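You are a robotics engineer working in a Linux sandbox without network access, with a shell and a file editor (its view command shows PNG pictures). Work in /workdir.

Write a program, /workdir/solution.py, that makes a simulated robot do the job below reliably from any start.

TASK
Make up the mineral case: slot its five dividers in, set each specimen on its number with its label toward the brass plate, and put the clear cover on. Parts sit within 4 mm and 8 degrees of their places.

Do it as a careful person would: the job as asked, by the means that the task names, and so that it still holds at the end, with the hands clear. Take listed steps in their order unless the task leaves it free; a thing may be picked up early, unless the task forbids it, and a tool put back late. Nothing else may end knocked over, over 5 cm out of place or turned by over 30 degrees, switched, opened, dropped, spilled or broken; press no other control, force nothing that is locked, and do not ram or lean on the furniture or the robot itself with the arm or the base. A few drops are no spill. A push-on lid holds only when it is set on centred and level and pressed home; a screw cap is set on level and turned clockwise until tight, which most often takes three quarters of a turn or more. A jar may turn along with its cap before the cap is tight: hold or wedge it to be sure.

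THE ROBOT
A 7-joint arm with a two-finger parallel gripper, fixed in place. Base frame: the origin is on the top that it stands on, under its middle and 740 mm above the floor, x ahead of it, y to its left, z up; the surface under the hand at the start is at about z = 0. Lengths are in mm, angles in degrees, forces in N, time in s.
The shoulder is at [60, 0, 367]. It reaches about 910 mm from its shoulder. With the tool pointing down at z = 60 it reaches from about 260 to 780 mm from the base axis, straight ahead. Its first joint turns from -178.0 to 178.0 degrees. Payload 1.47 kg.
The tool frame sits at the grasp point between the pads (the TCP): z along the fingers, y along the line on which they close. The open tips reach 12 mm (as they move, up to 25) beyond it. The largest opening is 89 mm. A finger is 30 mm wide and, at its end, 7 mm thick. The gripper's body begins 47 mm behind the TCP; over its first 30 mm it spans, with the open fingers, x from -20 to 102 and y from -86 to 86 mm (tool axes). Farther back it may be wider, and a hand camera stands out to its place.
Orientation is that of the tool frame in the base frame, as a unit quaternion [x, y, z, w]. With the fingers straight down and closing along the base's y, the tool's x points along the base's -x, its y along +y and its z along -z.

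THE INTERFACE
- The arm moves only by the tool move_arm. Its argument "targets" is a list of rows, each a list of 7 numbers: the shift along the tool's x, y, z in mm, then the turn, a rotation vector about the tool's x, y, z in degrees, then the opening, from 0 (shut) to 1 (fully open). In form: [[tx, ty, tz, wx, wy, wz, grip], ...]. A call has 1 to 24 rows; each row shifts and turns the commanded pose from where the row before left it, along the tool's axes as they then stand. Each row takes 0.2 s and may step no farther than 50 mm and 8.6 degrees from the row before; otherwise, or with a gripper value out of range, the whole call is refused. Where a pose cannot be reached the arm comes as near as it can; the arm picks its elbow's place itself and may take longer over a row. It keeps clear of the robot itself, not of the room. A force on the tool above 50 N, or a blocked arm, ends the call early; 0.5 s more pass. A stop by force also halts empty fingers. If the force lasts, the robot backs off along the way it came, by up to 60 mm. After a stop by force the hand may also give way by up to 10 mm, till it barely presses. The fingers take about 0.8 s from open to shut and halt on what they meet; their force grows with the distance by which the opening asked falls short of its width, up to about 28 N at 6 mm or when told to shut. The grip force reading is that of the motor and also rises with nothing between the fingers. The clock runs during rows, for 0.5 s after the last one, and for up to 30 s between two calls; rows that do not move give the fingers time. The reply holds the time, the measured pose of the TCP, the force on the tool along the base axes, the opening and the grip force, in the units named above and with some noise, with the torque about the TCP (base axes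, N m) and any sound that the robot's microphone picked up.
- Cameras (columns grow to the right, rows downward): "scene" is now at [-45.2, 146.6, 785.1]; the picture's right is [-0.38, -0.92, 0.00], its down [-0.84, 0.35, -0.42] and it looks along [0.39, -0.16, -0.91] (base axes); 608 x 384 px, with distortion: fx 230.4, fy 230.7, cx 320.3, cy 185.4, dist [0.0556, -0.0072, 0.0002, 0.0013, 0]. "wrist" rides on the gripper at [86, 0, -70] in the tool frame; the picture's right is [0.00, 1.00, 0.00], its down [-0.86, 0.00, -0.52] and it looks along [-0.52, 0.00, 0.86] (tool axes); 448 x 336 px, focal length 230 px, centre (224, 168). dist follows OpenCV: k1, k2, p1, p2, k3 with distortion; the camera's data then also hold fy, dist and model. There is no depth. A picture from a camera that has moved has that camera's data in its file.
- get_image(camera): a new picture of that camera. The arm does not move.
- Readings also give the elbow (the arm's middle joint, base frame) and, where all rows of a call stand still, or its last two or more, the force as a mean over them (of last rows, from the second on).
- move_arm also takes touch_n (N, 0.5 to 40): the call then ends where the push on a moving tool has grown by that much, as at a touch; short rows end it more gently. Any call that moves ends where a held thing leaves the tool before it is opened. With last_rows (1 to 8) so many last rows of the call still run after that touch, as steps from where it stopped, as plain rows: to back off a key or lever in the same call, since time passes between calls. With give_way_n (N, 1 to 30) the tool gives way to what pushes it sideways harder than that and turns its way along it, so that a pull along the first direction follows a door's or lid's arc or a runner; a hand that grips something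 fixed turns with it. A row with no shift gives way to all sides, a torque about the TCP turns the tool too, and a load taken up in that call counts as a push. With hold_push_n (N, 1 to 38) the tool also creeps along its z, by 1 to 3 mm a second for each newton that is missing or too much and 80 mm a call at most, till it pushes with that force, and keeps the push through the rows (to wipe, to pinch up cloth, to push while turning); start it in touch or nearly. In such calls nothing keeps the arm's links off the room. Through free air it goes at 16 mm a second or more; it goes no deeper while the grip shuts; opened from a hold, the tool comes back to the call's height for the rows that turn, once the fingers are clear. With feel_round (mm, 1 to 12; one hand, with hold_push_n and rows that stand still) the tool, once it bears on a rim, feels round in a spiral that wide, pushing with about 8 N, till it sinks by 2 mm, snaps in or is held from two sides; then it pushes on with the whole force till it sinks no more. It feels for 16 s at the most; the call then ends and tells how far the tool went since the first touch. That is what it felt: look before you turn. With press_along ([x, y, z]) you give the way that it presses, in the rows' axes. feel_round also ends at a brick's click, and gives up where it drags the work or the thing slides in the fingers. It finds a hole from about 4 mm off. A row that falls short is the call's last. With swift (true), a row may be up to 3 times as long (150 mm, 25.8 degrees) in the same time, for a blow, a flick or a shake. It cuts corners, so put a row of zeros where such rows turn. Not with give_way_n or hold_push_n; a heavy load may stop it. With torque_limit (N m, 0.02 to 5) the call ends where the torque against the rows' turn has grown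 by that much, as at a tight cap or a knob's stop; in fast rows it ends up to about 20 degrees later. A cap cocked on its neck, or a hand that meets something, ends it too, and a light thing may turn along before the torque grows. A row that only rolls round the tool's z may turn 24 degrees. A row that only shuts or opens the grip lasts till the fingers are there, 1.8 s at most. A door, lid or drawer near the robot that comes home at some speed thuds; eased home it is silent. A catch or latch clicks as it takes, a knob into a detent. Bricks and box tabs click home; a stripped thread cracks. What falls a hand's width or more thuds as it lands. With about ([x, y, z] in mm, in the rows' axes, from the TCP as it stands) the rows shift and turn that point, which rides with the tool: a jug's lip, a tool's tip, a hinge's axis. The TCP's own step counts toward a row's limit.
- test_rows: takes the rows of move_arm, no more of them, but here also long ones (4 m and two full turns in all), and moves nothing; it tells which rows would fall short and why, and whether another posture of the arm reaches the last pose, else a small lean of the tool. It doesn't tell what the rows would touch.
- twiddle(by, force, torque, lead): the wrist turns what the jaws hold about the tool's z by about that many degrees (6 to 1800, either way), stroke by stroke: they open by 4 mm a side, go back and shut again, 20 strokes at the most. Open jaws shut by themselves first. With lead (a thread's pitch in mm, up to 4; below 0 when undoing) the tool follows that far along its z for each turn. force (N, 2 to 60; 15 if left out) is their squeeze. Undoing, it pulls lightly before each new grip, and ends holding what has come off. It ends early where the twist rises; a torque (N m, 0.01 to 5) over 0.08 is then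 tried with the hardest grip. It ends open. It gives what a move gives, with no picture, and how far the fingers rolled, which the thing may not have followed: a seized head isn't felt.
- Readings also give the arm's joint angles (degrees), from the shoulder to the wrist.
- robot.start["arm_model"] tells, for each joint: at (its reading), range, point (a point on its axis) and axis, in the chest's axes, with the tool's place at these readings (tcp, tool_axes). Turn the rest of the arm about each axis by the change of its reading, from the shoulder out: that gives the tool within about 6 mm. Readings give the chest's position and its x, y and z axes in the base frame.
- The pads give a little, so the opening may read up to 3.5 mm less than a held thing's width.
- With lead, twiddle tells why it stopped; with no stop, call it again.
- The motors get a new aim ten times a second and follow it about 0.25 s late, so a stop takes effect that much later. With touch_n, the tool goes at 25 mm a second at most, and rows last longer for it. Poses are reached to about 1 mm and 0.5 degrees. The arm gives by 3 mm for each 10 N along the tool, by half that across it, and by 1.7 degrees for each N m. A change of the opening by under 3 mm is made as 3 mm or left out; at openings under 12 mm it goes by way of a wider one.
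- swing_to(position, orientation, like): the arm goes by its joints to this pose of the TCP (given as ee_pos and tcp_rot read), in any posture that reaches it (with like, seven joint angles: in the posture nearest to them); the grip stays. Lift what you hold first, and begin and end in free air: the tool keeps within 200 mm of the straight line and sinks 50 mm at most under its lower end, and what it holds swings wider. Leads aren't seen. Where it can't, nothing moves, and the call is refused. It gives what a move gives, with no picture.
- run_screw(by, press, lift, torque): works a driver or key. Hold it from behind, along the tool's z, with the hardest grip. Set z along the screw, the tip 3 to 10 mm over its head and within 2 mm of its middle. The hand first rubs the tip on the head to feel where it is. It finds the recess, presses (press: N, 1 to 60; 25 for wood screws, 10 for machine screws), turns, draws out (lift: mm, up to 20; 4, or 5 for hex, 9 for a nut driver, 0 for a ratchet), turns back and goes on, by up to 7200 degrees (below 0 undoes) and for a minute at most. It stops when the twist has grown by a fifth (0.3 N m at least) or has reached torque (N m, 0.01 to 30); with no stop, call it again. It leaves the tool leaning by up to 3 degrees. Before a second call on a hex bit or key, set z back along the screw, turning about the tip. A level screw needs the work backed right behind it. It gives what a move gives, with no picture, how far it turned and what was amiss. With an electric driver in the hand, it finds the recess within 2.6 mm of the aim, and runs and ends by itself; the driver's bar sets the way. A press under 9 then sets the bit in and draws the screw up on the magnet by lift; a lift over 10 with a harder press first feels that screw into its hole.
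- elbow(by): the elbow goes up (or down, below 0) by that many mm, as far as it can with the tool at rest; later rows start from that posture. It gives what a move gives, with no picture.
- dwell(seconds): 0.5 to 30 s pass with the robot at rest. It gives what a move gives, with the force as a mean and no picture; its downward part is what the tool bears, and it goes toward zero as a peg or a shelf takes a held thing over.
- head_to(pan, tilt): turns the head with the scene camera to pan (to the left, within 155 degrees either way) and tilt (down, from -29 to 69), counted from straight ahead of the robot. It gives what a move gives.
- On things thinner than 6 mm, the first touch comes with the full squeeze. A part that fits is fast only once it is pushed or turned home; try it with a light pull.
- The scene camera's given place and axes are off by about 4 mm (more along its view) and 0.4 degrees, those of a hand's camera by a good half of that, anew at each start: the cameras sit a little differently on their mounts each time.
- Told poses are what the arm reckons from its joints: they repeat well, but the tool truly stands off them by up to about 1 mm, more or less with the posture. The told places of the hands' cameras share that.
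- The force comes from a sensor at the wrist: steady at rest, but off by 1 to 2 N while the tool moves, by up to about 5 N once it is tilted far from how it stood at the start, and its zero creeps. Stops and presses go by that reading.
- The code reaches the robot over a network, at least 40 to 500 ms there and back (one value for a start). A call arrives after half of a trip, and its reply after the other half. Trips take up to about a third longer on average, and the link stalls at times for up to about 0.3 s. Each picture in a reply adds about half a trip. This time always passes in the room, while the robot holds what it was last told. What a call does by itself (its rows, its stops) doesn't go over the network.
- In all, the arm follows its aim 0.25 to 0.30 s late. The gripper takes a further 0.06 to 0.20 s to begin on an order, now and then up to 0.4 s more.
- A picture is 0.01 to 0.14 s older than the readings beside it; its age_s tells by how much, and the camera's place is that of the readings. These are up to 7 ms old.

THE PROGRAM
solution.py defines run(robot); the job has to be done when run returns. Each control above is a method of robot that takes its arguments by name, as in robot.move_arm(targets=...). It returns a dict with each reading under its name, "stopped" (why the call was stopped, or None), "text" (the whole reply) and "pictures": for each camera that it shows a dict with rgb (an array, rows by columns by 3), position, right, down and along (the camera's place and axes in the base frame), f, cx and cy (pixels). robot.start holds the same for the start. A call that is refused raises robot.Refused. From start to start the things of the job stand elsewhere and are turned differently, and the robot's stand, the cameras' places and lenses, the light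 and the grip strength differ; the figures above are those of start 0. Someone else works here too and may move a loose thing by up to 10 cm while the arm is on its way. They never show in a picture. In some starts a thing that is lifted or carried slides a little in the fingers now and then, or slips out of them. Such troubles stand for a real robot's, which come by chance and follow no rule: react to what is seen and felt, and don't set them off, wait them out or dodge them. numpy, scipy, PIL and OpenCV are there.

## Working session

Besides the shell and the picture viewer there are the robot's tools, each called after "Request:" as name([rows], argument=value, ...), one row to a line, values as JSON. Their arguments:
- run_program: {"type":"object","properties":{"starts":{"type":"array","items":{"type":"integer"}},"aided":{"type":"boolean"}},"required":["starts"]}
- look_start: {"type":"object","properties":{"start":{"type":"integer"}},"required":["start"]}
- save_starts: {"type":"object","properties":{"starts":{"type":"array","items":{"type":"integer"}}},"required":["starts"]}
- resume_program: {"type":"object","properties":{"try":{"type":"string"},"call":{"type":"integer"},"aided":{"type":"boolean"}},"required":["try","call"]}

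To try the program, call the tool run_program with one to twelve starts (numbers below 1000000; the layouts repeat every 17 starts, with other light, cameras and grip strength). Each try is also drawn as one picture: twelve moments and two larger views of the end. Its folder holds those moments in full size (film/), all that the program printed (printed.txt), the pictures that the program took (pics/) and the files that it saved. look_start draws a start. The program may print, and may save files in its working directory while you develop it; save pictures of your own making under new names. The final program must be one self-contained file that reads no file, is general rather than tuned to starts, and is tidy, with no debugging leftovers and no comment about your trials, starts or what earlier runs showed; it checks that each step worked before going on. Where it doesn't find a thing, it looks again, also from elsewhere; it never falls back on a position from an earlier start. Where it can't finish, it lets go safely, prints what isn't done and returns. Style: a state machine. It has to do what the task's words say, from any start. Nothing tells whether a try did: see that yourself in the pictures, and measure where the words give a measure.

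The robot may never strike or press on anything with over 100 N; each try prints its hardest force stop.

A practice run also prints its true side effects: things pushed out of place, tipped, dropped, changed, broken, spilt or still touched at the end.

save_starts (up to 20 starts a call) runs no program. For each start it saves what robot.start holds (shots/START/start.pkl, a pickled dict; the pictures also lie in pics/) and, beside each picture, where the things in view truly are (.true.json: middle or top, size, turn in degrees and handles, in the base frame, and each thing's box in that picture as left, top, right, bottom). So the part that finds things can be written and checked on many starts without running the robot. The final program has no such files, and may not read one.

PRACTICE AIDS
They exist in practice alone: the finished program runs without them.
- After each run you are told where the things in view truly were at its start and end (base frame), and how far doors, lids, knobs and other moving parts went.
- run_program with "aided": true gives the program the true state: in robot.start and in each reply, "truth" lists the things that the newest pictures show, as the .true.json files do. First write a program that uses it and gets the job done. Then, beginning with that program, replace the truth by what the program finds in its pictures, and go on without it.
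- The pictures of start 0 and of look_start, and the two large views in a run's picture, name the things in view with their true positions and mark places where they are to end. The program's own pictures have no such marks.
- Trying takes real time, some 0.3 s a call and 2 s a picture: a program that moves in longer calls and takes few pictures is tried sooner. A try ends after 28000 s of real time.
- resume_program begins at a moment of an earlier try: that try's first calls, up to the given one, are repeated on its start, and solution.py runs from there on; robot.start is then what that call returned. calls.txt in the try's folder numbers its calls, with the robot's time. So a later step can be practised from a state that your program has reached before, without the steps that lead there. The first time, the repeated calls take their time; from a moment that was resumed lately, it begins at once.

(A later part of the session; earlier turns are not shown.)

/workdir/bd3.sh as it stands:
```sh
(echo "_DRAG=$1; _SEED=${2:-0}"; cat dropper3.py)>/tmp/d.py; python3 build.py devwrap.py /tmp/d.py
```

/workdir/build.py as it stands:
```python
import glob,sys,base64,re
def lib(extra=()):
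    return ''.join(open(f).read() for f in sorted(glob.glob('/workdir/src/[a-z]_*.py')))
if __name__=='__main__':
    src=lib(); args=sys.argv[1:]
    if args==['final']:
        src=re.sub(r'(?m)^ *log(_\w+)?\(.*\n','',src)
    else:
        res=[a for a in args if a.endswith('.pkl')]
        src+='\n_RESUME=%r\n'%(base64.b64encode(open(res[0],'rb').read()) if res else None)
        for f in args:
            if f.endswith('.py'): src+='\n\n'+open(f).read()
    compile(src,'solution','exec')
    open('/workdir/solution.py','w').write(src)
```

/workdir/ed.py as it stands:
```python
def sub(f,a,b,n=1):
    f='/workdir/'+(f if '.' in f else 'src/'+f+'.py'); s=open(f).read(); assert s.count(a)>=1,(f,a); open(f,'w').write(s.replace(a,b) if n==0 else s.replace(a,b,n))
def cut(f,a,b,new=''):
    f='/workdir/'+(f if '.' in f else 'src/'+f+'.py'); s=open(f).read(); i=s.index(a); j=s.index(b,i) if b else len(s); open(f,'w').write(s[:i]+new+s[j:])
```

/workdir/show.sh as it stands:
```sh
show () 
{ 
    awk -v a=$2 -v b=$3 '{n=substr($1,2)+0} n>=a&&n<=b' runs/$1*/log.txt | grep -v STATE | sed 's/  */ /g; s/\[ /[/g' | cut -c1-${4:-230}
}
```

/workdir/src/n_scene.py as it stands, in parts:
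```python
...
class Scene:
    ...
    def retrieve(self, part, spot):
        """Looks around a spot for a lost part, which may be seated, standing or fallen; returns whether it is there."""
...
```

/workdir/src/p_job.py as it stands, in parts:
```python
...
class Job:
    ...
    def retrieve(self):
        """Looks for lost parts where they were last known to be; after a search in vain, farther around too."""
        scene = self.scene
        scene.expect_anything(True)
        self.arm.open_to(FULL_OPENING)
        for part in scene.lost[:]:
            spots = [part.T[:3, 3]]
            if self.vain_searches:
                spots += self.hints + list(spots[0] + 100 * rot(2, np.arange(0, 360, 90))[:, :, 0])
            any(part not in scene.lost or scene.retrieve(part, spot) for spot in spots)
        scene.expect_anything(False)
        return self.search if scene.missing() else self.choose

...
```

```bash
cd /workdir && cp -r src src_ctx9 && cat > e_.py <<'EOF'
from ed import *
sub('p_job',"""            any(part not in scene.lost or scene.retrieve(part, spot) for spot in spots)
""","""            while spots and part in scene.lost:
                scene.retrieve(part, spots.pop(0))
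""")
EOF
python3 e_.py && python3 lint.py; python3 build.py devwrap.py; cat devwrap.py | head -80
```

```text
unused top ['_time']
attrs never read []
unused in _run {'print'}
unused in own_edges {'T'}
undefined top x
undefined top y
undefined log SPY
undefined run SPY
undefined err SPY
undefined log_state SPY
undefined err_case SPY
undefined lambda SPY
import pickle as _pickle, time as _time
_LOG=open('log.txt','w'); np.set_printoptions(precision=1,suppress=True,linewidth=220)
def log(*a): print('[%d]'%SPY.n,*[('%.2f'%x if isinstance(x,(float,np.floating)) else x) for x in a],file=_LOG,flush=True)
class _Spy:
    def __init__(s,r): s.r=r; s.start=r.start; s.Refused=r.Refused; s.rec=[('start',{},r.start)]; s.n=0; s.truth=[]; s.seen=[]; s.f=open('trace.txt','w')
    def __getattr__(s,name):
        def call(**kw):
            try: o=getattr(s.r,name)(**kw)
            except s.Refused as e:
                print('   REFUSED',name,e,file=s.f,flush=True); raise
            s.n+=1; s.rec.append((name,kw,o))
            if 'truth' in o and name=='get_image': s.truth=o['truth']; s.seen=o['truth']+s.seen[:400]
            if 'ee_pos' in o: print(s.n,name,o['t'],o['ee_pos'],'q',np.round(o['joint angles']).astype(int).tolist(),'F',o['wrist_force'],o['wrist_torque'],'gap',o['finger_gap'],o['grasp_force'],(o['stopped'] or '')[:90],[l for l in o['text'].split('\n') if 'sound' in l or 'hear' in l] or '',file=s.f,flush=True)
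            else: print(s.n,name,o['text'][:200],file=s.f,flush=True)
            return o
        return call
_run=run
def run(robot):
    global SPY
    SPY=_Spy(robot)
    try: _resume(SPY) if _RESUME else _run(SPY)
    except Exception:
        import traceback; log(traceback.format_exc()); print('CRASH')
    finally:
        for k in range(0,len(SPY.rec),150): _pickle.dump(SPY.rec[k:k+150],open('rec%04d.pkl'%k,'wb'))

def err(p,T=None,recent=False):
    T=p.T if T is None else T
    key=MINERALS[p.number][0] if p.kind=='specimen' and p.number is not None else p.kind
    c=[t for t in (SPY.truth if recent else SPY.seen) if key in t['name'] and ('cover' in t['name'])==(key=='cover')]
    if not c: return None
    t=min(c,key=lambda t:np.linalg.norm(t['centre'][:2]-T[:2,3])) if key in('short','specimen') else c[0]
    h=t['size'][2]/2
    return np.r_[apply(T,(0,0,(CRYSTALS[p.number][0]/2 if p.kind=='specimen' and p.number is not None else h)))-t['centre'],wrap(yaw_of(T)-t['yaw'],360 if p.kind=='specimen' else 180),tilt_of(T),t['tilt']]
def log_parts(S):
    for p in S.parts: log(' ',p,p.T[:3,3],round(yaw_of(p.T),1),len(p.pictures),err(p))
def log_state(J):
    S=J.scene
    _pickle.dump(dict(bench=S.room.bench,leaflet=S.room.leaflet.__dict__,case=S.case,digits=S.digits,scale=S.scale,mount=J.arm.mount,q=J.arm.q,grip=J.arm.grip,parts=[(p.kind,p.number,p.T,p.seated) for p in S.parts],fallen=[p.fallen for p in S.parts],lost=[(p.kind,p.number,p.T) for p in S.lost]),open('state%04d.pkl'%SPY.n,'wb'))

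def _resume(robot):
    import base64
    d=_pickle.loads(base64.b64decode(_RESUME))
    J=Job.__new__(globals().get('Dropper',Job)); J.arm=arm=Arm(robot); arm.mount=d['mount']; arm.grip=d['grip']
    _fb,_P=find_bench,Picture
    globals()['find_bench']=lambda p:(1,d['bench']); globals()['Picture']=lambda *a,**k:None
    st=robot.start; robot.start=dict(st,pictures=dict(scene=None,wrist=None))
    J.__init__(robot); globals()['find_bench']=_fb; globals()['Picture']=_P
    J.arm.mount=d['mount']; J.arm.grip=d['grip']; S=J.scene; S.room.slack=0; S.room.reset_snags(); S.room.leaflet.__dict__=d['leaflet']; S.scale=d['scale']; S.shapes=make_shapes(S.scale)
    S.expect_anything(False); S.digits=d['digits']; S.case=S.case_origin=d['case']; S.place_case(d['case'])
    for k,n,T,seated in d['parts']:
        p=Part(k,T); p.number=n; p.seated=seated; S.parts.append(p); S.place(p,T)
    for p,f in zip(S.parts,d.get('fallen',[])): p.fallen=f
    for k,n,T in d.get('lost',[]): p=Part(k,T); p.number=n; S.lost.append(p)
    J.hints=[S.case[:3,3]]; J.state=J.choose; J.run()

def err_case(T):
    c=[t for t in SPY.truth if t['name']=='mineral case']
    return np.r_[apply(T,(0,-6,9.5))-c[0]['centre'],wrap(yaw_of(T)-c[0]['yaw'])] if c else None
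def log_picture(J,tag):
    J.arm.picture(); log('  '+tag,'err',err(J.part,J.arm.T@inv(J.hold) if J.hold is not None else None,True))

def log_end(S):
    out=[]
    for p in S.parts:
        e=err(p,S.seat(p),True)
        if e is None: out.append(str(p)+' unseen')
        elif p.kind=='cover' or np.linalg.norm(e[:3])>2.8 or abs(e[3])>4 or e[5]>2: out.append((str(p),np.round(e,1).tolist()))
    return out

Arm.force=property(lambda s:np.array([o for _,_,o in SPY.rec if 'wrist_force' in o][-1]['wrist_force'],float))
```

```bash
cd /workdir && grep -n "while spots" src/p_job.py && grep -n "def own_edges" -A14 src/h_stray.py && bash bd3.sh 0.05 2 && tail -3 solution.py
```

```text
392:            while spots and part in scene.lost:
145:    def own_edges(self, T):
146-        """Which pieces of edge at a pose do not run along other things, whose edges they could be taken for."""
147-        places, ways = apply(T, self.shape.middle), unit(self.shape.half) @ T[:3, :3].T
148-        return ~np.any([(box.distance(places) < 18) & (np.abs(ways @ box.T[:3, :3]).max(1) > 0.99)
149-                        for box in self.solids + [PLATE, self.room.leaflet]], axis=0)
150-
151-    def can_rest(self, T):
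152-        """Whether the part would lie on something and in nothing."""
153-        spans = (np.linspace(a + 1, b - 1, int((b - a - 2) / 12) + 2) for a, b in zip(*self.part.slabs()[0]))
154-        points = apply(T, np.stack(np.meshgrid(*spans), -1).reshape(-1, 3))
155-        solid = np.min([points[:, 2] - self.room.table + 1.5] + [box.distance(points) for box in self.solids], axis=0)
156-        inside = (solid < -0.2) | (self.room.fixed_distance(points) < 1)
157-        return inside.mean() < 0.15 and abs(self.room.things_distance(points, ('unknown',)).min()) < 7
158-
159-    def support(self, poses, picture, maps):
--
214:    def own_edges(self, T):
215-        return np.ones(len(self.shape.middle), bool)
216-
217-    def support(self, poses, picture, maps):
218-        """Also counts how much whiter than the base beside the crystal the label is."""
219-        spots = np.array([(x, y, BASE_HEIGHT) for x in (-17, -6, 6, 17) for y in (-18, -12)]
220-                         + [(x, y, BASE_HEIGHT) for x in (-17, 17) for y in (-7, -1, 8, 17)])
221-        colour, seen = picture.flatten(spots @ poses[:, :3, :3].transpose(0, 2, 1) + poses[:, None, :3, 3])
222-        contrast = np.percentile(colour[:, :8].min(2), 25, axis=1) - np.percentile(colour[:, 8:].max(2), 65, axis=1)
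223-        facing = ((picture.eye - poses[:, :3, 3]) * poses[:, :3, 2]).sum(1) > 0
224-        return super().support(poses, picture, maps) + 0.2 * (np.clip(contrast, 0, 1) * seen.all(1) * facing)[:, None]
225-
226-    def best_fit(self, guesses, pictures):
227-        """Four edges are more easily matched by chance than those of a box, so their fit counts for less."""
228-        merit, T = super().best_fit(guesses, pictures)
    import builtins; global print
    print=lambda *a,**k: None if 'dropped' in str(a[0]) else builtins.print(*a,**k)
    Dropper(robot).run()
```

Request:
run_program(starts=[2,12,3,8,13,14], aided=true)

```text
start 2: the simulator could not run this start; take another

start 12: the simulator could not run this start; take another

start 3: the simulator could not run this start; take another

start 8: the simulator could not run this start; take another

start 13: the simulator could not run this start; take another

start 14: the program ran to its end; ended at 428 s after 274 calls; force stops 0; side effects: none; picture: runs/042_start14/film.png
truly, at the start (base frame, mm): mineral case middle [211.0, -139.0, 8.0], turned -122.0 degrees; short divider middle [349.0, -11.0, 7.0], turned -23.0 degrees; short divider middle [342.0, -244.0, 7.0], turned -37.0 degrees; short divider middle [356.0, -203.0, 7.0], turned -7.0 degrees; short divider middle [311.0, -300.0, 7.0], turned -27.0 degrees; long divider middle [277.0, -213.0, 7.0], turned -120.0 degrees; talc specimen middle [92.0, -389.0, 17.0], turned 12.0 degrees; gypsum specimen middle [584.0, 180.0, 17.0], turned -128.0 degrees; calcite specimen middle [-106.0, -389.0, 15.0], turned -95.0 degrees; fluorite specimen middle [356.0, 217.0, 15.0], turned -59.0 degrees;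 apatite specimen middle [450.0, 51.0, 17.0], turned 112.0 degrees; feldspar specimen middle [248.0, -381.0, 17.0], turned 101.0 degrees; quartz specimen middle [289.0, 75.0, 18.0], turned -129.0 degrees; topaz specimen middle [598.0, 4.0, 17.0], turned 4.0 degrees; corundum specimen middle [426.0, -123.0, 16.0], turned -131.0 degrees; diamond specimen middle [454.0, 195.0, 15.0], turned -57.0 degrees
truly, at the end (base frame, mm): mineral case middle [223.0, -143.0, 8.0], turned -122.0 degrees; short divider middle [190.0, -207.0, 13.0], turned -32.0 degrees; short divider middle [259.0, -229.0, 7.0], turned -121.0 degrees; short divider middle [216.0, -167.0, 13.0], turned -33.0 degrees; short divider middle [241.0, -126.0, 13.0], turned -32.0 degrees; long divider middle [277.0, -213.0, 7.0], turned -120.0 degrees; talc specimen middle [92.0, -389.0, 17.0], turned 12.0 degrees; gypsum specimen middle [584.0, 180.0, 17.0], turned -128.0 degrees; calcite specimen middle [-106.0, -389.0, 15.0], turned -95.0 degrees; apatite specimen middle [450.0, 51.0, 17.0], turned 112.0 degrees; feldspar specimen middle [248.0, -381.0, 17.0], turned 101.0 degrees; topaz specimen middle [598.0, 4.0, 17.0], turned 4.0 degrees; corundum specimen middle [426.0, -123.0, 16.0], turned -131.0 degrees; diamond specimen middle [454.0, 195.0, 15.0], turned -57.0 degrees; case cover middle [214.0, -626.0, 31.0], turned -97.0 degrees; mineral leaflet middle [494.0, -334.0, 128.0], turned -123.0 degrees
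Not done: short dividers (1 not in place), long divider (1 not in place), specimens (10 not in place), cover (1 not in place)
```

```bash
cd /workdir && ls runs | tail -8; python3 rv2.py 042; . ./show.sh; echo; show 042_start14 225 280
```

```text
041_start7
041_start9
042_start12
042_start13
042_start14
042_start2
042_start3
042_start8

== runs/042_start12 <65 found again True specime>
 83 drop seat: INSEAT
 107 drop case: [124 short 1.06 t91] grip(0,l0,w18,r90) !132 left tool! [149 short 1.21 t89] grip(0,l0,w18,r90) tip3 [184 short 1.18 t0]
 201 drop path: [218 short 1.20 t89] grip(-18,l0,w18,r90) !224 left tool! [249 long 1.27 t90] [255 short 1.29 t92] grip(0,l0,w18,r90) tip3 [294 long 1.12 t0] grip(0,l0,w18,r90)
== runs/042_start13 <65 found again True a short>
 83 drop path: [100 short 1.26 t91] grip(0,l0,w18,r90) tip3 [138 short 1.20 t0]
 155 drop case: [172 short 1.09 t88] grip(0,l20,w18,r90) [200 short 1.35 t89] grip(0,l0,w18,r90) tip3 [238 short 1.21 t0] !270 left tool! [287 short 1.38 t90] grip(0,l0,w18,r90)
== runs/042_start14 <63 found again True a short>
 81 drop own: [98 short 1.23 t0]
 134 drop seat: [151 short 1.18 t9] grip(0,l0,w3,r0) [181 short 1.14 t1]
 198 drop path: [209 short 0.59 t176 ERR18/t0] <220 found again True a short>
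 252 drop seat: INSEAT <263 NO PLAN [('a short divid> <272 NO PLAN [('a short divid>
== runs/042_start2 <68 found again True a short>
 86 drop case: [103 short 1.27 t94] grip(0,l0,w18,r90) tip3 [140 short 1.29 t0]
 157 drop seat: INSEAT
 181 drop seat: INSEAT
 205 drop case: [222 short 1.33 t84] grip(0,l0,w18,r90) tip3 [258 short 1.33 t0]
 275 drop case: [292 short 1.09 t0] grip(0,l0,w3,r0)
== runs/042_start3 <63 found again True a short>
 83 drop path: [100 short 1.22 t88] grip(0,l0,w18,r90) tip3 [139 short 1.29 t0]
 157 drop case: [174 short 1.31 t91] grip(18,l0,w18,r90) [202 short 1.32 t90] grip(0,l0,w18,r90) tip3 [238 short 1.17 t0]
 274 drop seat:
== runs/042_start8 <89 found again True specime>
 108 drop path: [125 short 1.07 t11] grip(0,l0,w3,r0) [155 short 1.13 t0]
 172 drop path: [189 short 1.29 t90] grip(-30,l20,w18,r90) !194 the fingers have not shut on i! [211 short 1.28 t90] grip(-30,l-20,w18,r90) !216 the fingers have not shut on i! [233 short 1.31 t90] grip(-42,l20,w18,r90) [264 short 1.25 t89] grip(0,l0,w18,r90) tip3
[226] between 0.78 28 [-0.4 -0. 0.1 0. 0. -0. ] err [0.4 0.2 0.9 0.2 0. 0. ]
[227] closed 2.60 3.00 [0.5 0.4 -0.6]
[228] on table 0.78 10 [-0.2 0.8 0. 0. -0. 0.2] turned 0.78 [0.2 -0.7 0. -0. 0.1 0.3] err [0.9 -0.2 0.9 0.5 0. 0. ] or [0.9 -0.2 0.9 0.6 0.1 0. ]
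[230] hold 0.66 10 [-0.1 0.1 -0.1 -0. 0. -0.2] slid 0.68 10 [0.2 0.1 -1.1 -0. 0.8 -0.2] gap 2.60 err [0.6 -0.1 0.4 0.6 0.1 0. ] then [0.6 -0.2 0.3 0.4 0.2 0. ] or [0.4 -0.1 -0.8 0.4 0.9 0. ]
[232] hold 0.78 10 [-0.1 0.3 -0.1 -0. 0. -0.3] slid 0.80 10 [0.3 0.2 -1.2 -0.1 0.7 -0.3] gap 2.60 err [-0.2 -0.2 0.1 -0.1 0.2 0. ] then [-0.2 -0.5 -0. -0.4 0.1 0. ] or [-0.4 -0.3 -1.1 -0.5 0.8 0. ]
[232] case 0.82 435 [0.5 0.1 0. 0. -0. -0. ] far 0.82 [0.5 0.1 0. 0. -0. -0. ] err [0.2 -0.3 0.4 -0.3]
[236] down [0, 0] [0.5 -0.1 -0.4] [0.2 0.7 1.6] 2.60
[239] case 0.80 448 [-0. 0. 0.1 0. -0. 0. ] far 0.80 [-0. 0. 0.1 0. -0. 0. ] err [0.3 -0.3 0.5 -0.3]
[239] seat a short divider 1 0.64 28 [0.3 -0.1 0.2 0. 0. 0.3] perched 0.55 set() err [-0.2 -0.5 0.9 -0.3 0. 0. ]
[239] plan a short divider (0, 0) -20 3.00 4.40 True
[242] standoff 0.77 31 [-0. 0.2 0.1 0. -0. 0. ] err [0.1 -0.3 0.9 0.1 0. 0. ]
[245] between 0.70 31 [0.1 0. 0.2 0. -0. 0. ] err [0.1 -0.3 0.9 0.1 0. 0. ]
[246] closed 2.60 3.00 [0.6 0.6 -0.7]
[247] on table 0.71 8 [0.2 -0.2 0.1 -0. 0. 0.1] turned 0.71 [0.2 -0.1 0.1 -0. 0.1 0.3] err [0.3 -0.1 0.9 0.2 0. 0. ] or [0.2 -0.2 0.9 0.4 0.1 0. ]
[249] hold 0.73 8 [0.1 0.3 0.1 0.1 0. -0.3] slid 0.75 8 [0.3 0.2 0.5 0.1 -1. -0.3] gap 2.60 err [0.4 -0.5 0. 0.4 0.5 0. ] then [0.1 -0.4 0.1 0.1 0.5 0. ] or [0.1 -0. 0.6 0. 1.4 0. ]
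[252] NOTE drop seat
[252] SETBACK dropped [235. -127.7 87.4]
[263] case 0.80 487 [0.1 -0.3 -0.4 0. -0. 0.1] far 0.80 [0.1 -0.3 -0.4 0. -0. 0.1] err [-0.1 -0.3 -0. -0.2]
[263] neighbour a long divider (np.float64(0.7871961854696459), 258, array([0.8, 0.3, 0.9, -0.5, 0. , 0. ]))
[263] neighbour a short divider (np.float64(0.752345363852049), 132, array([0.3, -0.3, 0.9, -0.1, 0. , 0. ]))
[263] seat a short divider 4 0.13 151 [-1.6 0.1 0.2 -0. 0. 0.2] perched 0.18 set() err [26.4 40.6 0.9 -0.2 0. 0. ]
[263] seat a short divider 4 0.74 129 [0.3 -0.1 -0.4 0. 0. -0.3] perched 0.48 set() err [0.8 -0.1 0.9 -0.2 0. 0. ]
[263] NOTE in its seat a short divider
[263] NO PLAN [('a short divider', array([259.3, -229.3]))]
[266] case 0.77 305 [-0.4 -0.1 -0.2 0. -0. -0.1] far 0.77 [-0.4 -0.1 -0.2 0. -0. -0.1] err [0.1 0.1 0.2 -0.2]
[268] closed 8.90 9.40 [0.5 0.6 -0.2]
[269] NOTE shifted [11.9 -4.8 -0.1] 8.90 [-2.8 1.8 6.8] None
[272] case 0.78 289 [-0.7 0.6 0.2 0. 0. -0.1] far 0.77 [-0.7 0.6 0.2 0. 0. -0.1] err [0.9 -0.4 0.5 -0.4]
[272] NO PLAN [('a short divider', array([259.3, -229.3]))]
```

View /workdir/runs/042_start14/film.png

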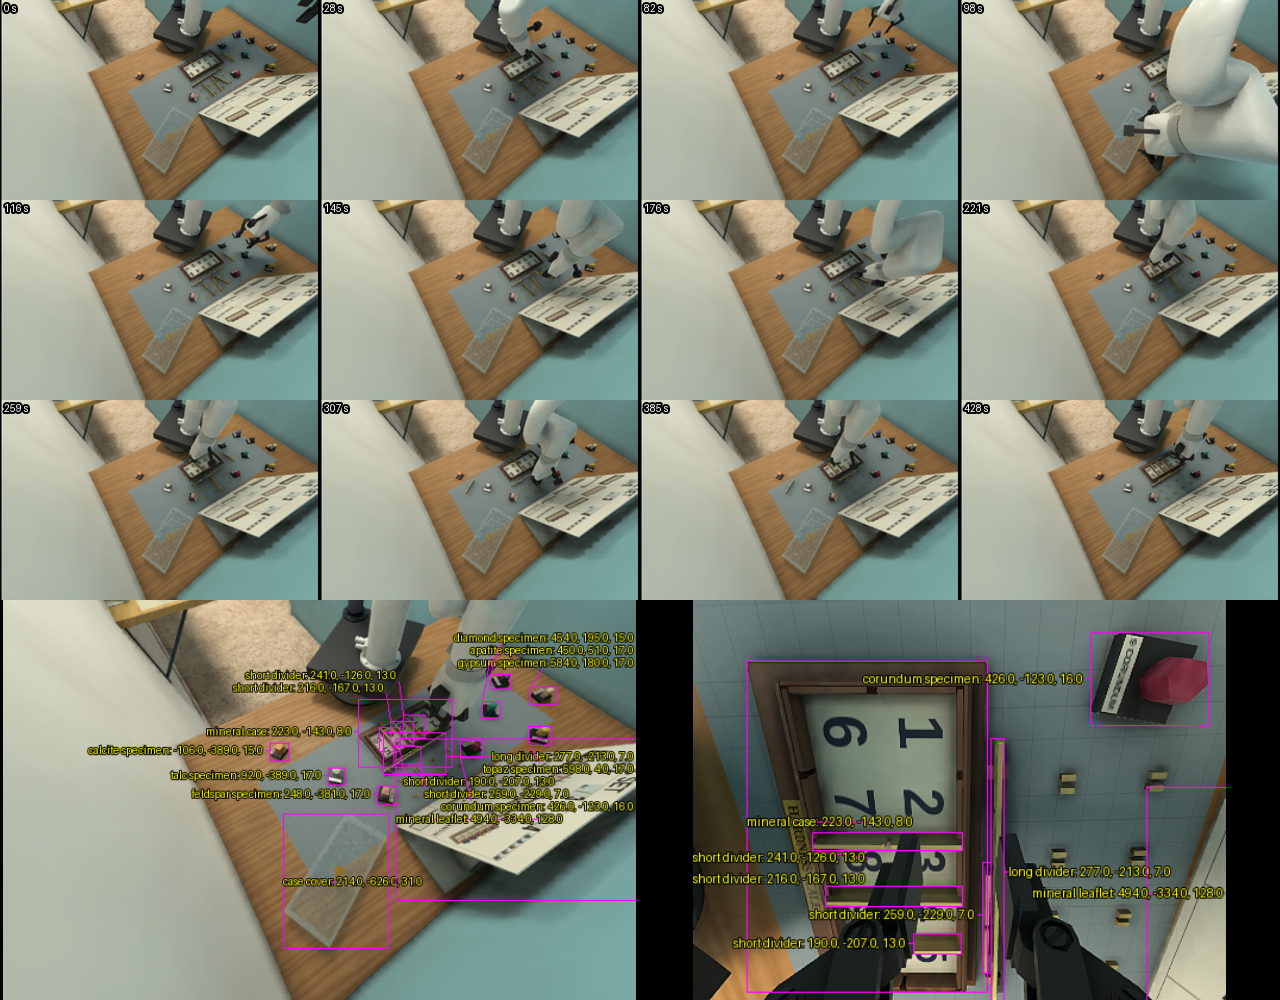

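```bash
cd /workdir && for d in runs/042_*; do echo $d $(ls $d | tr '\n' ' ' | cut -c1-200); tail -1 $d/trace.txt | cut -c1-100; done; df -h /workdir | tail -1; free -m; du -sh runs
```

```text
runs/042_start12 log.txt pics printed.txt solution.py state0070.pkl state0094.pkl state0124.pkl state0149.pkl state0188.pkl state0218.pkl state0255.pkl state0298.pkl trace.txt
300 swing_to 504.3 [335.5, 220.6, 85.0] q [45, 13, -5, 150, -2, 20, -62] F [-0.5, 0.0, -0.3] [0.0, -
runs/042_start13 log.txt pics printed.txt solution.py state0070.pkl state0100.pkl state0142.pkl state0172.pkl state0200.pkl state0242.pkl state0261.pkl state0287.pkl trace.txt
295 move_arm 484.4 [215.6, -353.3, 233.8] q [-43, 72, -10, 62, -32, 145, -123] F [-0.2, -0.7, 0.2] [
runs/042_start14 calls.txt film film.png log.txt pics printed.txt rec0000.pkl rec0150.pkl solution.py state0068.pkl state0102.pkl state0121.pkl state0151.pkl state0185.pkl state0220.pkl state0239.pkl state0263.pkl sta
274 move_arm 428.2 [293.9, -134.3, 99.2] q [-38, -2, 8, 167, 37, 17, -123] F [0.1, 0.8, -0.3] [-0.12
runs/042_start2 log.txt pics printed.txt solution.py state0073.pkl state0103.pkl state0144.pkl state0168.pkl state0192.pkl state0222.pkl state0262.pkl state0292.pkl trace.txt
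299 swing_to 505.1 [33.0, 436.2, 88.8] q [84, 22, 9, 136, -8, 23, 99] F [-0.1, 0.5, -0.9] [-0.07, 0.
runs/042_start3 log.txt pics printed.txt solution.py state0068.pkl state0100.pkl state0144.pkl state0174.pkl state0202.pkl state0242.pkl state0261.pkl trace.txt
279 get_image taken
runs/042_start8 log.txt pics printed.txt solution.py state0095.pkl state0125.pkl state0159.pkl state0189.pkl state0211.pkl state0233.pkl state0264.pkl trace.txt
283 move_arm 511.4 [-146.6, -389.1, 15.4] q [-118, 35, 0, 132, 0, 13, -118] F [-0.2, 0.4, 0.5] [-0.0
/dev/vda        252G   15G   67G  19% /
               total        used        free      shared  buff/cache   available
Mem:            3984         389        3358          13         500        3595
Swap:              0           0           0
13G	runs
```

```bash
cd /workdir && cat src/g_plan.py
```

```text
# ---------------------------------------------------------------- choosing views and grips

FINGER_HALF = 15.0
CARRY_HEIGHT = 58.0     # of a carried part's underside above the table
STAND_OFF = 55.0        # how far the hand waits behind a grip, with the part in view


def viewpoints(room, target, distance, gap, leans, yaws, near):
    """Postures from which the hand camera sees a point from this distance, easiest first: (cost, angles)."""
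    sight = CAMERA_IN_TOOL[:3, :3] @ unit(np.array([0, -0.1, 1]))
    around = target + 28 * np.array([(1, 0, 0), (-1, 0, 0), (0, 1, 0), (0, -1, 0)])
    found = []
    for rank, lean in enumerate(leans):
        for yaw in yaws:
            R = tool_down(yaw, lean)
            eye = target - distance * R @ sight
            T = pose(R, eye - R @ CAMERA_IN_TOOL[:3, 3])
            if room.clearance_at(T, gap, 12) > 6 and not room.hidden(eye, around).any():
                best = room.posture([T], near)
                if best is not None:
                    found.append((best[0] + 0.6 * rank, best[1]))
    return sorted(found, key=lambda view: view[0])


def loosened(width):
    """The opening that lets go of a thing of this width."""
    return max(width + 6, 12.5)


class Grip:
    """A way to hold a part: the tool's pose in the part's frame, the width pinched, and a cost.

    The fingers' lowest corner is at the height given, and their ends pass through the upright line at place;
    they should do so below firm. early is how far above its seat the part is let go, to spare the dividers.
    On a fallen part all this holds in another frame, and rest tells how the part is turned when it is set down.
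    """

    def __init__(self, place, yaw, lean, lowest, width, cost, firm=np.inf, early=0.0, frame=np.eye(4), rest=np.eye(3)):
        R = tool_down(yaw, lean)
        from_corner = FINGER_HALF if width < 5 else max(6.0, FINGER_HALF - abs(lean) / 4)
        crossing = np.array([*place, lowest + from_corner * abs(R[2, 0])])
        tip = crossing + np.sign(lean) * (FINGER_HALF - from_corner) * R[:, 0]
        self.T = frame @ pose(R, tip - tip_reach(width) * R[:, 2])
        self.place, self.lean, self.width, self.early, self.rest = place, lean, width, early, rest
        self.opening, self.release = width + (11 if width < 5 else 14), loosened(width)
        self.cost = cost + ((lean - 3) / 17) ** 2 + 2 * max(0, crossing[2] - firm)

    def is_among(self, others):
        return any(np.abs((self.T - other.T) * (20, 20, 20, 1)).max() < 4 for other in others)


def grips(part, rough=False):
    """The ways to hold a part, best first; rough adds some that will do to fetch a specimen from a tight spot."""
    leans = (0, 10, -10, 20, -20, 30, -30, 40, -40, 50, -50, 60, -60)
    if part.kind == 'specimen':
        _, firm, pinches = CRYSTALS[part.number]
        low, high = BASE_HEIGHT + 3, DIVIDER_HEIGHT + 1.7
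        ways = [((0, CRYSTAL_Y), yaw + turn, lean, lowest, width, cost + extra, firm, early)
                for yaw, width, cost in pinches for turn in (0, 180) for lean in leans
                for lowest, early, extra in ((low, 0, 0), (high, 0, 0.5), (high - 3, 3, 1.2), (low, high - low, 2.2))]
        if rough:
            ways += [((0, 0), yaw + askew, lean, 2.5, 2 * BASE_HALF + abs(askew) / 3, 1 + abs(askew) / 2)
                     for yaw in range(0, 360, 90) for askew in (0, 12, -12) for lean in leans + (45, 55, 65)]
            ways += [((0, CRYSTAL_Y), yaw + turn, lean, low, width + 2, cost + 6, firm)
                     for yaw, width, cost in pinches for turn in (15, -15, 165, 195) for lean in leans + (55,)]
    elif part.kind == 'cover':
        ways = [((0, 0), yaw, lean, COVER_TOP + 3, 2 * KNOB_RADIUS, (wrap(yaw, 180) / 65) ** 2)
                for yaw in range(0, 360, 30) for lean in leans[:9]]
    else:
        places = (0, 12, -12, 24, -24) if part.kind == 'short' else (0, PITCH, -PITCH, 2 * PITCH, -2 * PITCH)
        ways = [((x, 0), yaw, lean, lowest, 2 * DIVIDER_HALF, 3 * (x / places[3]) ** 2 + extra)
                for x in places for yaw in (0, 180) for lean in leans[:9]
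                for lowest, extra in ((8, abs(lean) / 12), (3.5, 1.0)) if lowest < 5 or abs(lean) < 25]
    return sorted((Grip(*way) for way in ways), key=lambda grip: grip.cost)


def stray_grips(part):
    """The ways to hold a fallen part, best first.

    A toppled specimen is taken by its base and set down tipped: so little that it comes to stand, or else
    on its side. A divider is taken by its edges, with the fingers square to its faces or else upright.
    """
    ways = grips(part, rough=True) if tilt_of(part.T) < 55 else []
    if part.kind == 'specimen':
        ways += [Grip((0, 0), 0, 0, -7, 2 * BASE_HALF, cost + x / 12 + ((side * (lean - tip) - 10) / 20) ** 2,
                      frame=upright(0, 0, BASE_HEIGHT / 2, yaw) @ pose(rot(1, side * lean), (side * x, 0, 0)),
                      rest=rot(1, -side * tip) @ rot(2, -yaw))
                 for yaw in range(0, 360, 90) for side in (1, -1) for x in (6, 12, 18)
                 for tip, cost in ((28, 0), (38, 1.5), (100, 18)) for lean in range(tip - 20, tip + 66, 7)]
        ways += [Grip((0, 0), turn, 0, 19.5 if yaw % 90 else 15.5, BASE_HEIGHT, cost,
                      frame=upright(0, 0, BASE_HEIGHT / 2, yaw) @ pose(rot(0, -90)), rest=rot(0, tip) @ rot(2, -yaw))
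                 for yaw in range(0, 360, 45) for turn in (0, 180) for tip, cost in ((44, 13), (95, 20))]
    elif part.kind in HALF_LENGTH:
        places = np.r_[0, 8, np.arange(18, HALF_LENGTH[part.kind], 12)]
        level = np.degrees(np.arctan2(-part.T[2, 1], part.T[2, 2]))
        for roll, extra in ((np.copysign(90, level), 0), (level, 7)):
            width, height = np.abs(rot(0, roll)[1:, 1:]) @ (2 * DIVIDER_HALF, DIVIDER_HEIGHT)
            ways += [Grip((x, 0), yaw, lean, lowest - height / 2, width,
                          cost + extra + abs(x) / 12 + 5 * (abs(x) > 8) + 7 * (lean != 0),
                          frame=pose(rot(0, roll), (0, 0, DIVIDER_HEIGHT / 2)), rest=rot(0, -roll))
                     for x in np.union1d(places, -places) for yaw in (0, 180)
                     for lean in (0, 20, -20, 40) for lowest, cost in ((-1.5, 4), (2.2, 7), (3.3, 16))]
    for grip in ways:
        T = part.T @ grip.T
        grip.cost += ((180 - tilt_of(T)) / 20) ** 2 + 12 * T[2, 1] ** 2
    return sorted((grip for grip in ways if tilt_of(part.T @ grip.T) > 114), key=lambda grip: grip.cost)


def by_edges(part, grip):
    return part.kind in HALF_LENGTH and grip.width > 5


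def can_tip(part, grip):
    """Whether a divider is held squarely by the middle of its edges."""
    return by_edges(part, grip) and abs(grip.place[0]) <= 8 and abs(grip.T[1, 2]) > 0.995


def backed(T, distance):
    return T @ pose(p=(0, 0, -distance))


def all_clear(room, poses, gap, margin, ignore=(), load=None):
    """Whether the hand can go straight through these poses."""
    way = [between(A, B, share) for A, B in zip(poses, poses[1:]) for share in (0, 0.15, 0.4, 0.7)] + poses[-1:]
    way = np.array(way)
    return room.hand_clearance(way[:, :3, :3], way[:, :3, 3], gap, margin, ignore, load).min() > 0


class Reach:
    """The hand's way to a grip or a seat and out again: its poses and the arm's posture at the first."""

    def __init__(self, poses, cost, q):
        self.poses, self.cost, self.q = poses, cost, q


def reach_to_take(room, part, at, grip, near):
    """How to come to a part that stands at a pose, and lift it; None if that can't be done."""
    T = at @ grip.T
    before = backed(T, STAND_OFF)
    if not all_clear(room, [before, T], grip.opening, 1.5, (part,)):
        return None
    load = apply(inv(grip.T), part.outline())
    rise = room.table + CARRY_HEIGHT - part.lowest(at)
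    slanted = [[raised(T, up), backed(raised(T, up), back)] for up in (14, 5) for back in (45, 90)]
    for lift in [[raised(T, rise)]] + slanted:
        if (all_clear(room, [T] + lift, grip.width, 1.5, (part,))
                and all_clear(room, lift, grip.width, 4, (part,), load)):
            best = room.posture([before, T] + lift, near)
            if best is not None:
                return Reach([before, T] + lift, best[0] + len(lift) - 1, best[1])
    return None


def reach_to_set(room, part, at, hold, grip, near):
    """How to lower a part, held with the tool at hold in its frame, to a pose; None if that can't be done."""
    at = raised(at, grip.early)
    T = at @ hold
    for height in (CARRY_HEIGHT, CARRY_HEIGHT - 14):
        above = raised(T, room.table + height + 6 * (part.kind == 'cover') - part.lowest(at))
        if (all_clear(room, [above, T], grip.release, 0.3, (part,))
                and all_clear(room, [above], grip.width, 6, (part,), apply(inv(hold), part.outline()))):
            best = room.posture([above, T], near)
            if best is not None:
                return Reach([above, T], *best)
    return None


def can_carry(room, part, grip, take, put):
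    """Whether the part can be kept upright on the way, which is in doubt where the forearm has to roll far."""
    lifted = follow(take.q, take.poses[-1])[0][0]
    load = apply(inv(grip.T), part.outline())
    return abs(lifted[4] - put.q[4]) < 90 or room.route(lifted, put.q, grip.width, load, spreads=(60,)) is not None


def turned_seats(part, seat):
    """The poses in which a part fits its seat: all but the specimens go in either way round."""
    return [seat] if part.kind == 'specimen' else [seat, seat @ upright(0, 0, 0, 180)]


class Plan:
    def __init__(self, cost, grip, take, goal, final):
        self.cost, self.grip, self.take, self.goal, self.final = cost, grip, take, goal, final


def direct_plan(room, part, at, seat, near):
    """The easiest single grip that brings a part from a pose to its seat, or None."""
    best = None
    for grip in grips(part):
        if best is not None and grip.cost + 1 > best.cost:
            break
        if at is part.T and grip.is_among(part.shunned):
            continue
        take = reach_to_take(room, part, at, grip, near)
        for goal in turned_seats(part, seat) if take else ():
            put = reach_to_set(room, part, goal, grip.T, grip, take.q)
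            if put is None or (best is not None and grip.cost + take.cost + put.cost >= best.cost):
                continue
            if can_carry(room, part, grip, take, put):
                best = Plan(grip.cost + take.cost + put.cost, grip, take, goal, True)
    return best


def free_spots(room, part, near):
    """Places on the bench with room to set a part down and take it again, nearest to a pose first."""
    grid = plane_grid(room.bench, 1100, 700, 30).reshape(-1, 3)
    size = np.linalg.norm(part.slabs()[0][1][:2])
    radius = np.linalg.norm(grid[:, :2] - SHOULDER[:2], axis=1)
    spare = np.full(len(grid), np.inf)
    for box in [boxes[0] for name, boxes in room.things.items() if name is not part] + room.snags:
        spare = np.minimum(spare, box.distance(grid))
    good = room.on_bench(grid, 100) & (radius > 300) & (radius < 600) & (spare > min(size, 70) + 28)
    cost = np.linalg.norm(grid - near[:3, 3], axis=1) + 2 * np.abs(radius - 430) - 3 * np.minimum(spare, size + 60)
    spots = []
    for spot in grid[good][np.argsort(cost[good])]:
        if all(np.linalg.norm(spot - other) > 70 for other in spots):
            spots.append(spot)
    return spots


def resting_poses(room, part, hold, grip, near_pose, near):
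    """Free poses on the bench at which a held part can be set down."""
    for spot in free_spots(room, part, near_pose)[:5]:
        found = []
        for yaw in range(0, 360, 30):
            at = upright(*spot, yaw) @ pose(grip.rest, -part.lowest(pose(grip.rest)) * UP)
            if room.things_distance(apply(at, part.outline()) + 14 * UP, (part,)).min() > 13:
                put = reach_to_set(room, part, at, hold, grip, near)
                if put is not None:
                    found.append((put.cost, yaw, at))
        yield from (at for *_, at in sorted(found, key=lambda rest: rest[:2])[:3])


def make_plan(room, part, seat, near):
    """A plan that brings a part to its seat, or else to a spot from which a second grip does; or None."""
    direct = direct_plan(room, part, part.T, seat, near)
    if direct is not None and direct.cost < 14:
        return direct
    takes = []
    for grip in grips(part, rough=True):
        if takes and grip.cost > min(take[0] for take in takes):
            break
        take = None if grip.is_among(part.shunned) else reach_to_take(room, part, part.T, grip, near)
        if take is not None:
            takes.append((grip.cost + take.cost, grip, take))
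    if takes:
        cost, grip, take = min(takes, key=lambda option: option[0])
        for at, _ in zip(resting_poses(room, part, grip.T, grip, part.T, take.q), range(4)):
            second = direct_plan(room, part, at, seat, near)
            if second is not None and (direct is None or second.cost + 5 < direct.cost):
                return Plan(cost + second.cost, grip, take, at, False)
    return direct


def plan_to_right(room, part, near):
    """A plan that brings a fallen part to a free spot on the bench, as upright as may be; or None."""
    for spare in (None, 7):
        for grip in stray_grips(part):
            grip.opening = grip.opening if spare is None else max(grip.width + spare, grip.release)
            take = None if grip.is_among(part.shunned) else reach_to_take(room, part, part.T, grip, near)
            for at in resting_poses(room, part, grip.T, grip, part.T, take.q) if take else ():
                return Plan(grip.cost + take.cost, grip, take, at, False)
    return None


def plan_to_drag(room, part, near):
    """A plan that draws a fallen divider, under the shut fingers, to where there is more room beside it; or None."""
    if part.kind not in HALF_LENGTH:
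        return None
    top = apply(part.T, part.outline()) + 2 * UP
    beside = [box for box in room.solids(top[0], 300) + room.snags
              if box not in room.things[part] and box.high[2] > top[:, 2].min() + 2]

    def room_beside(offset):
        return np.min([box.distance(top + offset) for box in beside] + [np.full(len(top), 16)], axis=0)

    offsets = [length * rot(2, yaw)[:, 0] for length in (16, 28) for yaw in range(0, 360, 20)]
    offsets = [offset for offset in offsets if min(room_beside(share * offset).min() for share in (0.3, 0.6, 1)) > 0]
    for offset in sorted(offsets, key=lambda offset: -room_beside(offset).mean())[:4]:
        for grip in stray_grips(part):
            at = raised(shifted(part.T @ grip.T, (12 - grip.width / 2) * unit(offset)), 3)
            poses = [backed(at, STAND_OFF), at, shifted(at, offset), raised(shifted(at, offset), STAND_OFF)]
            if all_clear(room, poses, 0, 1.5, (part,)) and (best := room.posture(poses, near)):
                return Plan(best[0], None, Reach(poses, *best), shifted(part.T, offset), False)
    return None


def tipping_postures(room, part, hold, near):
    """Postures over free spots in which the fingers point a little upward, a held divider's top edge uppermost."""
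    sideways = pose(rot(0, -105 * np.sign(hold[2, 1])))
    load, options = apply(inv(hold), part.outline()), []
    for spot in free_spots(room, part, tool_pose(near))[:6]:
        for height in (240, 300, 360):
            for yaw in range(0, 360, 30):
                T = pose(tool_down(yaw), spot + height * UP) @ sideways
                best = room.posture([T], near) if room.clearance_at(T, 30, 20, load=load) > 0 else None
                options += [(best[0] + height / 60, best[1])] if best else []
    return [q for _, q in sorted(options, key=lambda option: option[0])]


def head_room(room, case):
    """How far the cover stays from the robot's plate, the walls and the leaflet as it comes down on the case."""
    rim = apply(case, Part('cover', None).outline())
    return min(room.fixed_distance(rim + FLOOR * UP).min(), stand_distance(rim * (1, 1, 0) + PLATE.T[2, 3] * UP).min())


def plan_to_shift(room, case, origin, contents, near):
    """A plan that slides the case, pinched at a wall, to where it has more head room; or None.

    The case stays within a short way of origin; contents are the parts that are in it.
    """
    own = ('case', *contents)
    others = room.snags + [boxes[0] for name, boxes in room.things.items() if name not in own]
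    plinth = plane_grid(room.things['case'][0].T, *2 * room.things['case'][0].half[:2] + 3, 4)
    options = []
    for length in range(12, 40, 3):
        for offset in length * rot(2, np.arange(0, 360, 20))[:, :, 0]:
            goal = shifted(case, offset)
            spare = min(box.distance(plinth + offset).min() for box in others)
            if spare > 1 and apart(goal, origin) < 40 and head_room(room, goal) > max(head_room(room, case), 0) + 6:
                options.append((length / 3 - min(head_room(room, goal), 25) - min(spare, 20) / 2, goal))
    ways = [((x, side * (WALLS[3] + WELL[3]) / 2), yaw, abs(x) / 30)
            for x in (0, -PITCH, PITCH) for side in (1, -1) for yaw in (0, 180)]
    holds = [Grip(place, yaw, lean, FLOOR + 3, WALLS[3] - WELL[3], cost) for place, yaw, cost in ways
             for lean in (0, 10, -10, 20, -20)]
    for _, goal in sorted(options, key=lambda option: option[0])[:3]:
        plans = []
        for grip in holds:
            poses = [backed(case @ grip.T, STAND_OFF), case @ grip.T, goal @ grip.T, raised(goal @ grip.T, STAND_OFF)]
            if (all_clear(room, poses[:2], grip.opening, 1.5, ('case',))
                    and all_clear(room, poses[1:], grip.opening, 1.5, own)):
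                best = room.posture(poses, near)
                plans += [Plan(grip.cost + best[0], grip, Reach(poses, *best), goal, False)] if best else []
        if plans:
            return min(plans, key=lambda plan: plan.cost)
    return None
```

```bash
cd /workdir && dmesg 2>/dev/null | tail -20; for d in runs/042_*; do echo $d $(stat -c '%y' $d/solution.py | cut -c12-19) $(stat -c '%y' $d/trace.txt | cut -c12-19); done;  for d in runs/041_*; do echo $d $(stat -c '%y' $d/solution.py | cut -c12-19) $(stat -c '%y' $d/trace.txt | cut -c12-19) $(tail -1 $d/trace.txt | cut -c1-20); done; cat runs/042_start2/printed.txt
```

```text
runs/042_start12 19:03:17 19:12:00
runs/042_start13 19:03:18 19:12:00
runs/042_start14 19:03:33 19:11:21
runs/042_start2 19:03:18 19:11:57
runs/042_start3 19:03:17 19:12:01
runs/042_start8 19:03:32 19:12:00
runs/041_start12 17:27:24 18:20:58 1747 move_arm 3439.8
runs/041_start13 17:27:03 17:50:59 971 get_image taken
runs/041_start2 17:27:26 18:23:09 1999 move_arm 2823.3
runs/041_start4 17:27:07 17:56:53 1166 get_image taken
runs/041_start7 17:27:06 17:46:23 798 get_image taken
runs/041_start9 17:27:07 17:48:32 797 get_image taken
```

```bash
cd /workdir && cat src/c_see.py src/m_arm.py
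```

```text
# ---------------------------------------------------------------- pictures

# What the fingers hide in the hand camera's picture: boxes of x, y (from the pad's face) and z (from the tip).
FINGER_BOXES = (((-16, -1, -14), (16, 8, 1)), ((-16, -1, -50), (16, 15, -11)), ((-18, -9, -75), (18, 24, -45)),
                ((-12, 0, -85), (12, 55, -55)))


def corners(low, high):
    return np.array([(x, y, z) for x in (low[0], high[0]) for y in (low[1], high[1]) for z in (low[2], high[2])], float)


class Picture:
    """A camera's picture with its pose; gap is the opening of the fingers in a hand camera's picture."""

    def __init__(self, data, mount=np.eye(4), gap=None):
        self.data, self.gap = data, gap
        right, along = unit(np.asarray(data['right'], float)), unit(np.asarray(data['along'], float))
        axes = Rotation.from_matrix(np.stack([right, data['down'], along], 1)).as_matrix()
        self.told = pose(axes, data['position'])
        self.mount = mount
        self.rgb = np.asarray(data['rgb'], np.float32)
        self.log = np.log(self.rgb + 6)
        self.free = np.ones(self.rgb.shape[:2], np.uint8)
        if gap is not None:
            for side in (1, -1):
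                for low, high in FINGER_BOXES:
                    box = (corners(low, high) + (0, gap / 2, tip_reach(gap))) * (1, side, 1)
                    outline = self.pixels(apply(inv(CAMERA_IN_TOOL @ mount), box))
                    cv2.fillConvexPoly(self.free, cv2.convexHull(np.int32(np.round(outline))), 0)
            self.free = cv2.erode(self.free, np.ones((5, 5), np.uint8))

    @property
    def camera(self):
        return self.told @ self.mount

    @property
    def eye(self):
        return self.camera[:3, 3]

    def pixels(self, local):
        """Pixel coordinates of points in the camera's own axes."""
        data = self.data
        depth = np.maximum(local[..., 2], 1.0)
        x, y = local[..., 0] / depth, local[..., 1] / depth
        if 'dist' in data:
            k1, k2, p1, p2, k3 = data['dist']
            r2 = np.minimum(x * x + y * y, 4)
            gain = 1 + r2 * (k1 + r2 * (k2 + r2 * k3))
            x, y = x * gain + 2 * p1 * x * y + p2 * (r2 + 2 * x * x), y * gain + p1 * (r2 + 2 * y * y) + 2 * p2 * x * y
        return np.stack([data['cx'] + data['f'] * x, data['cy'] + data.get('fy', data['f']) * y], -1) - 0.5

    def project(self, points):
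        return self.pixels(apply(inv(self.camera), points))

    def sample(self, image, uv, border=cv2.BORDER_REPLICATE, method=cv2.INTER_LINEAR):
        flat = np.clip(uv.reshape(-1, uv.shape[-2], 2), -1e4, 1e4).astype(np.float32)
        out = cv2.remap(image, flat[..., 0], flat[..., 1], method, borderMode=border)
        return out.reshape(uv.shape[:-1] + image.shape[2:])

    def shows(self, uv):
        return self.sample(self.free, uv, cv2.BORDER_CONSTANT) > 0

    def covers(self, points, room):
        """Which points are in plain view."""
        ahead = (points - self.eye) @ self.camera[:3, 2] > 30
        return ahead & self.shows(self.project(points)) & ~room.hidden(self.eye, points)

    def flatten(self, grid, room=None):
        """The logarithms of the colours at a grid of points, and which of the points are in view."""
        uv = self.project(grid)
        seen = self.shows(uv)
        if room is not None:
            seen &= ~room.hidden(self.eye, grid)
        return self.sample(self.log, uv), seen


def plane_grid(T, width, height, step):
    """Points in a pose's xy plane: columns run along its x, rows along its y."""
    x = (np.arange(int(width / step) | 1) - (int(width / step) | 1) // 2) * step
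    y = (np.arange(int(height / step) | 1) - (int(height / step) | 1) // 2) * step
    return apply(T, np.stack(np.meshgrid(x, y, [0.0]), -1)[:, :, 0])


def oblong(x0, y0, x1, y1):
    return [(x0, y0), (x1, y0), (x1, y1), (x0, y1)]


def circle(radius, count=12):
    return radius / np.cos(np.pi / count) * rot(2, np.arange(count) * 360 / count)[:, :2, 0]


def sides_of(outline, inside_higher=True):
    """The sides of an outline, each with the higher values to its left."""
    sides = list(zip(outline, np.roll(outline, -1, 0)))
    return sides if inside_higher else [side[::-1] for side in sides]


def slopes(channel, seen, blur, strong):
    """The direction in which a channel rises, of length near 1 at clear edges, as an image of x and y."""
    smooth = cv2.GaussianBlur(channel, (0, 0), blur)
    g = np.stack([cv2.Sobel(smooth, cv2.CV_32F, 1, 0), cv2.Sobel(smooth, cv2.CV_32F, 0, 1)], -1) / 8
    inner = cv2.erode(seen.astype(np.uint8), np.ones((5, 5), np.uint8))
    return g / np.sqrt((g ** 2).sum(-1, keepdims=True) + strong ** 2) * inner[..., None], inner


def outline_scores(slope, sides, yaw, step):
    """At every place, how well the channel rises to the left of these sides, turned by yaw (1 at best)."""
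    turn = rot(2, yaw)[:2, :2]
    half = int(np.abs(np.reshape(sides, (-1, 2)) @ turn.T).max() / step) + 2
    kernel, count = np.zeros((2 * half + 1, 2 * half + 1, 2), np.float32), 0
    for a, b in np.array(sides, float):
        n = int(np.linalg.norm(b - a) / step) + 1
        points = np.rint((a + (b - a) * (np.arange(n)[:, None] + 0.5) / n) @ turn.T / step).astype(int) + half
        np.add.at(kernel, (points[:, 1], points[:, 0]), turn @ unit(np.array([a[1] - b[1], b[0] - a[0]])))
        count += n
    return sum(cv2.filter2D(slope[..., k], -1, kernel[..., k] / count, borderType=cv2.BORDER_CONSTANT) for k in (0, 1))


def peaks(slope, sides, yaws, grid, least, spacing):
    """The places on a grid where an outline matches, best first: (score, pose)."""
    step = np.linalg.norm(grid[0, 1] - grid[0, 0])
    heading = np.degrees(np.arctan2(*(grid[0, 1] - grid[0, 0])[1::-1]))
    best, turn = np.full(grid.shape[:2], -1, np.float32), np.zeros(grid.shape[:2])
    for yaw in yaws:
        score = outline_scores(slope, sides, yaw, step)
        turn[score > best] = yaw
        best = np.maximum(best, score)
    tops = np.argwhere((best > least) & (best == ndimage.maximum_filter(best, 2 * int(spacing / step) + 1)))
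    found = [(best[tuple(at)], upright(*grid[tuple(at)], heading + turn[tuple(at)])) for at in tops]
    return sorted(found, key=lambda peak: -peak[0])


# ---------------------------------------------------------------- moving the arm


class Setback(Exception):
    """A step did not work out; the state machine looks again and retries."""


class Arm:
    """The robot's arm with its latest readings."""

    def __init__(self, robot):
        self.robot = robot
        self.mount = np.eye(4)
        self.grip = 1.0
        self.read(robot.start)

    def read(self, reply, expected=None):
        """Takes in a reply. aim is the pose that the arm is thought to be holding, about which it sticks and slips."""
        self.T = pose(Rotation.from_quat(reply['tcp_rot']).as_matrix(), reply['ee_pos'])
        self.q = np.array(reply['joint angles'], float)
        self.gap = float(reply['finger_gap'])
        self.stopped = reply['stopped']
        self.aim = self.T if expected is None or self.stopped else between(self.T, expected, 0.5)

    def picture(self):
        return Picture(self.robot.get_image(camera='wrist')['pictures']['wrist'], self.mount, self.gap)

    def head_picture(self, pan):
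        self.read(self.robot.head_to(pan=pan, tilt=60), self.aim)
        return Picture(self.robot.get_image(camera='scene')['pictures']['scene'])

    def swing(self, q, halvings=2):
        """Goes straight in the joints to a posture, in shorter legs if need be; False if the robot refuses."""
        T, halfway = tool_pose(q), (self.q + q) / 2
        if bulges(self.q, q):
            return self.swing(halfway, halvings) and self.swing(q, halvings)
        try:
            self.read(self.robot.swing_to(position=T[:3, 3].tolist(), like=q.tolist(),
                                          orientation=Rotation.from_matrix(T[:3, :3]).as_quat().tolist()))
        except self.robot.Refused:
            log('refused', self.q, q, halvings)
            return halvings > 0 and self.swing(halfway, halvings - 1) and self.swing(q, halvings - 1)
        if self.stopped:
            raise Setback(self.stopped)
        return True

    def travel(self, room, goal, load=None):
        """Goes to a posture by a free way; False if there is none."""
        for variant in range(2):
            way = room.route(self.q, goal, self.gap, load, variant)
            if way is None:
                log('no route', self.q, goal)
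                return False
            if all(self.swing(q) for q in way):
                return True
        return False

    def rows(self, T, step, turn):
        """Rows that lead straight to T."""
        move = inv(self.aim) @ T
        spin = turn_of(move)
        count = int(np.ceil(max(np.linalg.norm(move[:3, 3]) / step, np.linalg.norm(spin) / turn, 1e-3)))
        back = Rotation.from_rotvec(-np.outer(np.arange(count) / count, spin), degrees=True)
        return [[*shift, *(spin / count).tolist(), self.grip] for shift in back.apply(move[:3, 3] / count).tolist()]

    def go(self, T, step, turn, **options):
        rows, start = self.rows(T, step, turn), self.aim
        for first in range(0, len(rows), 24):
            reply = self.robot.move_arm(targets=rows[first:first + 24], **options)
            self.read(reply, between(start, T, min(1, (first + 24) / len(rows))))
            if self.stopped:
                break

    def feel(self, T, force, step=4.0):
        """Goes straight towards T until the push grows by force; returns whether it met something."""
        self.go(T, step, 2.0, touch_n=force)
        return bool(self.stopped)

    def line(self, T, step=20.0):
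        """Goes straight to T."""
        self.go(T, step, 5.0)
        if self.stopped:
            raise Setback(self.stopped)

    def wait(self, seconds):
        self.read(self.robot.dwell(seconds=seconds), self.aim)

    def open_to(self, gap):
        self.grip = float(np.clip(gap / FULL_OPENING, 0, 1))
        self.read(self.robot.move_arm(targets=[[0, 0, 0, 0, 0, 0, self.grip]]), self.aim)
```

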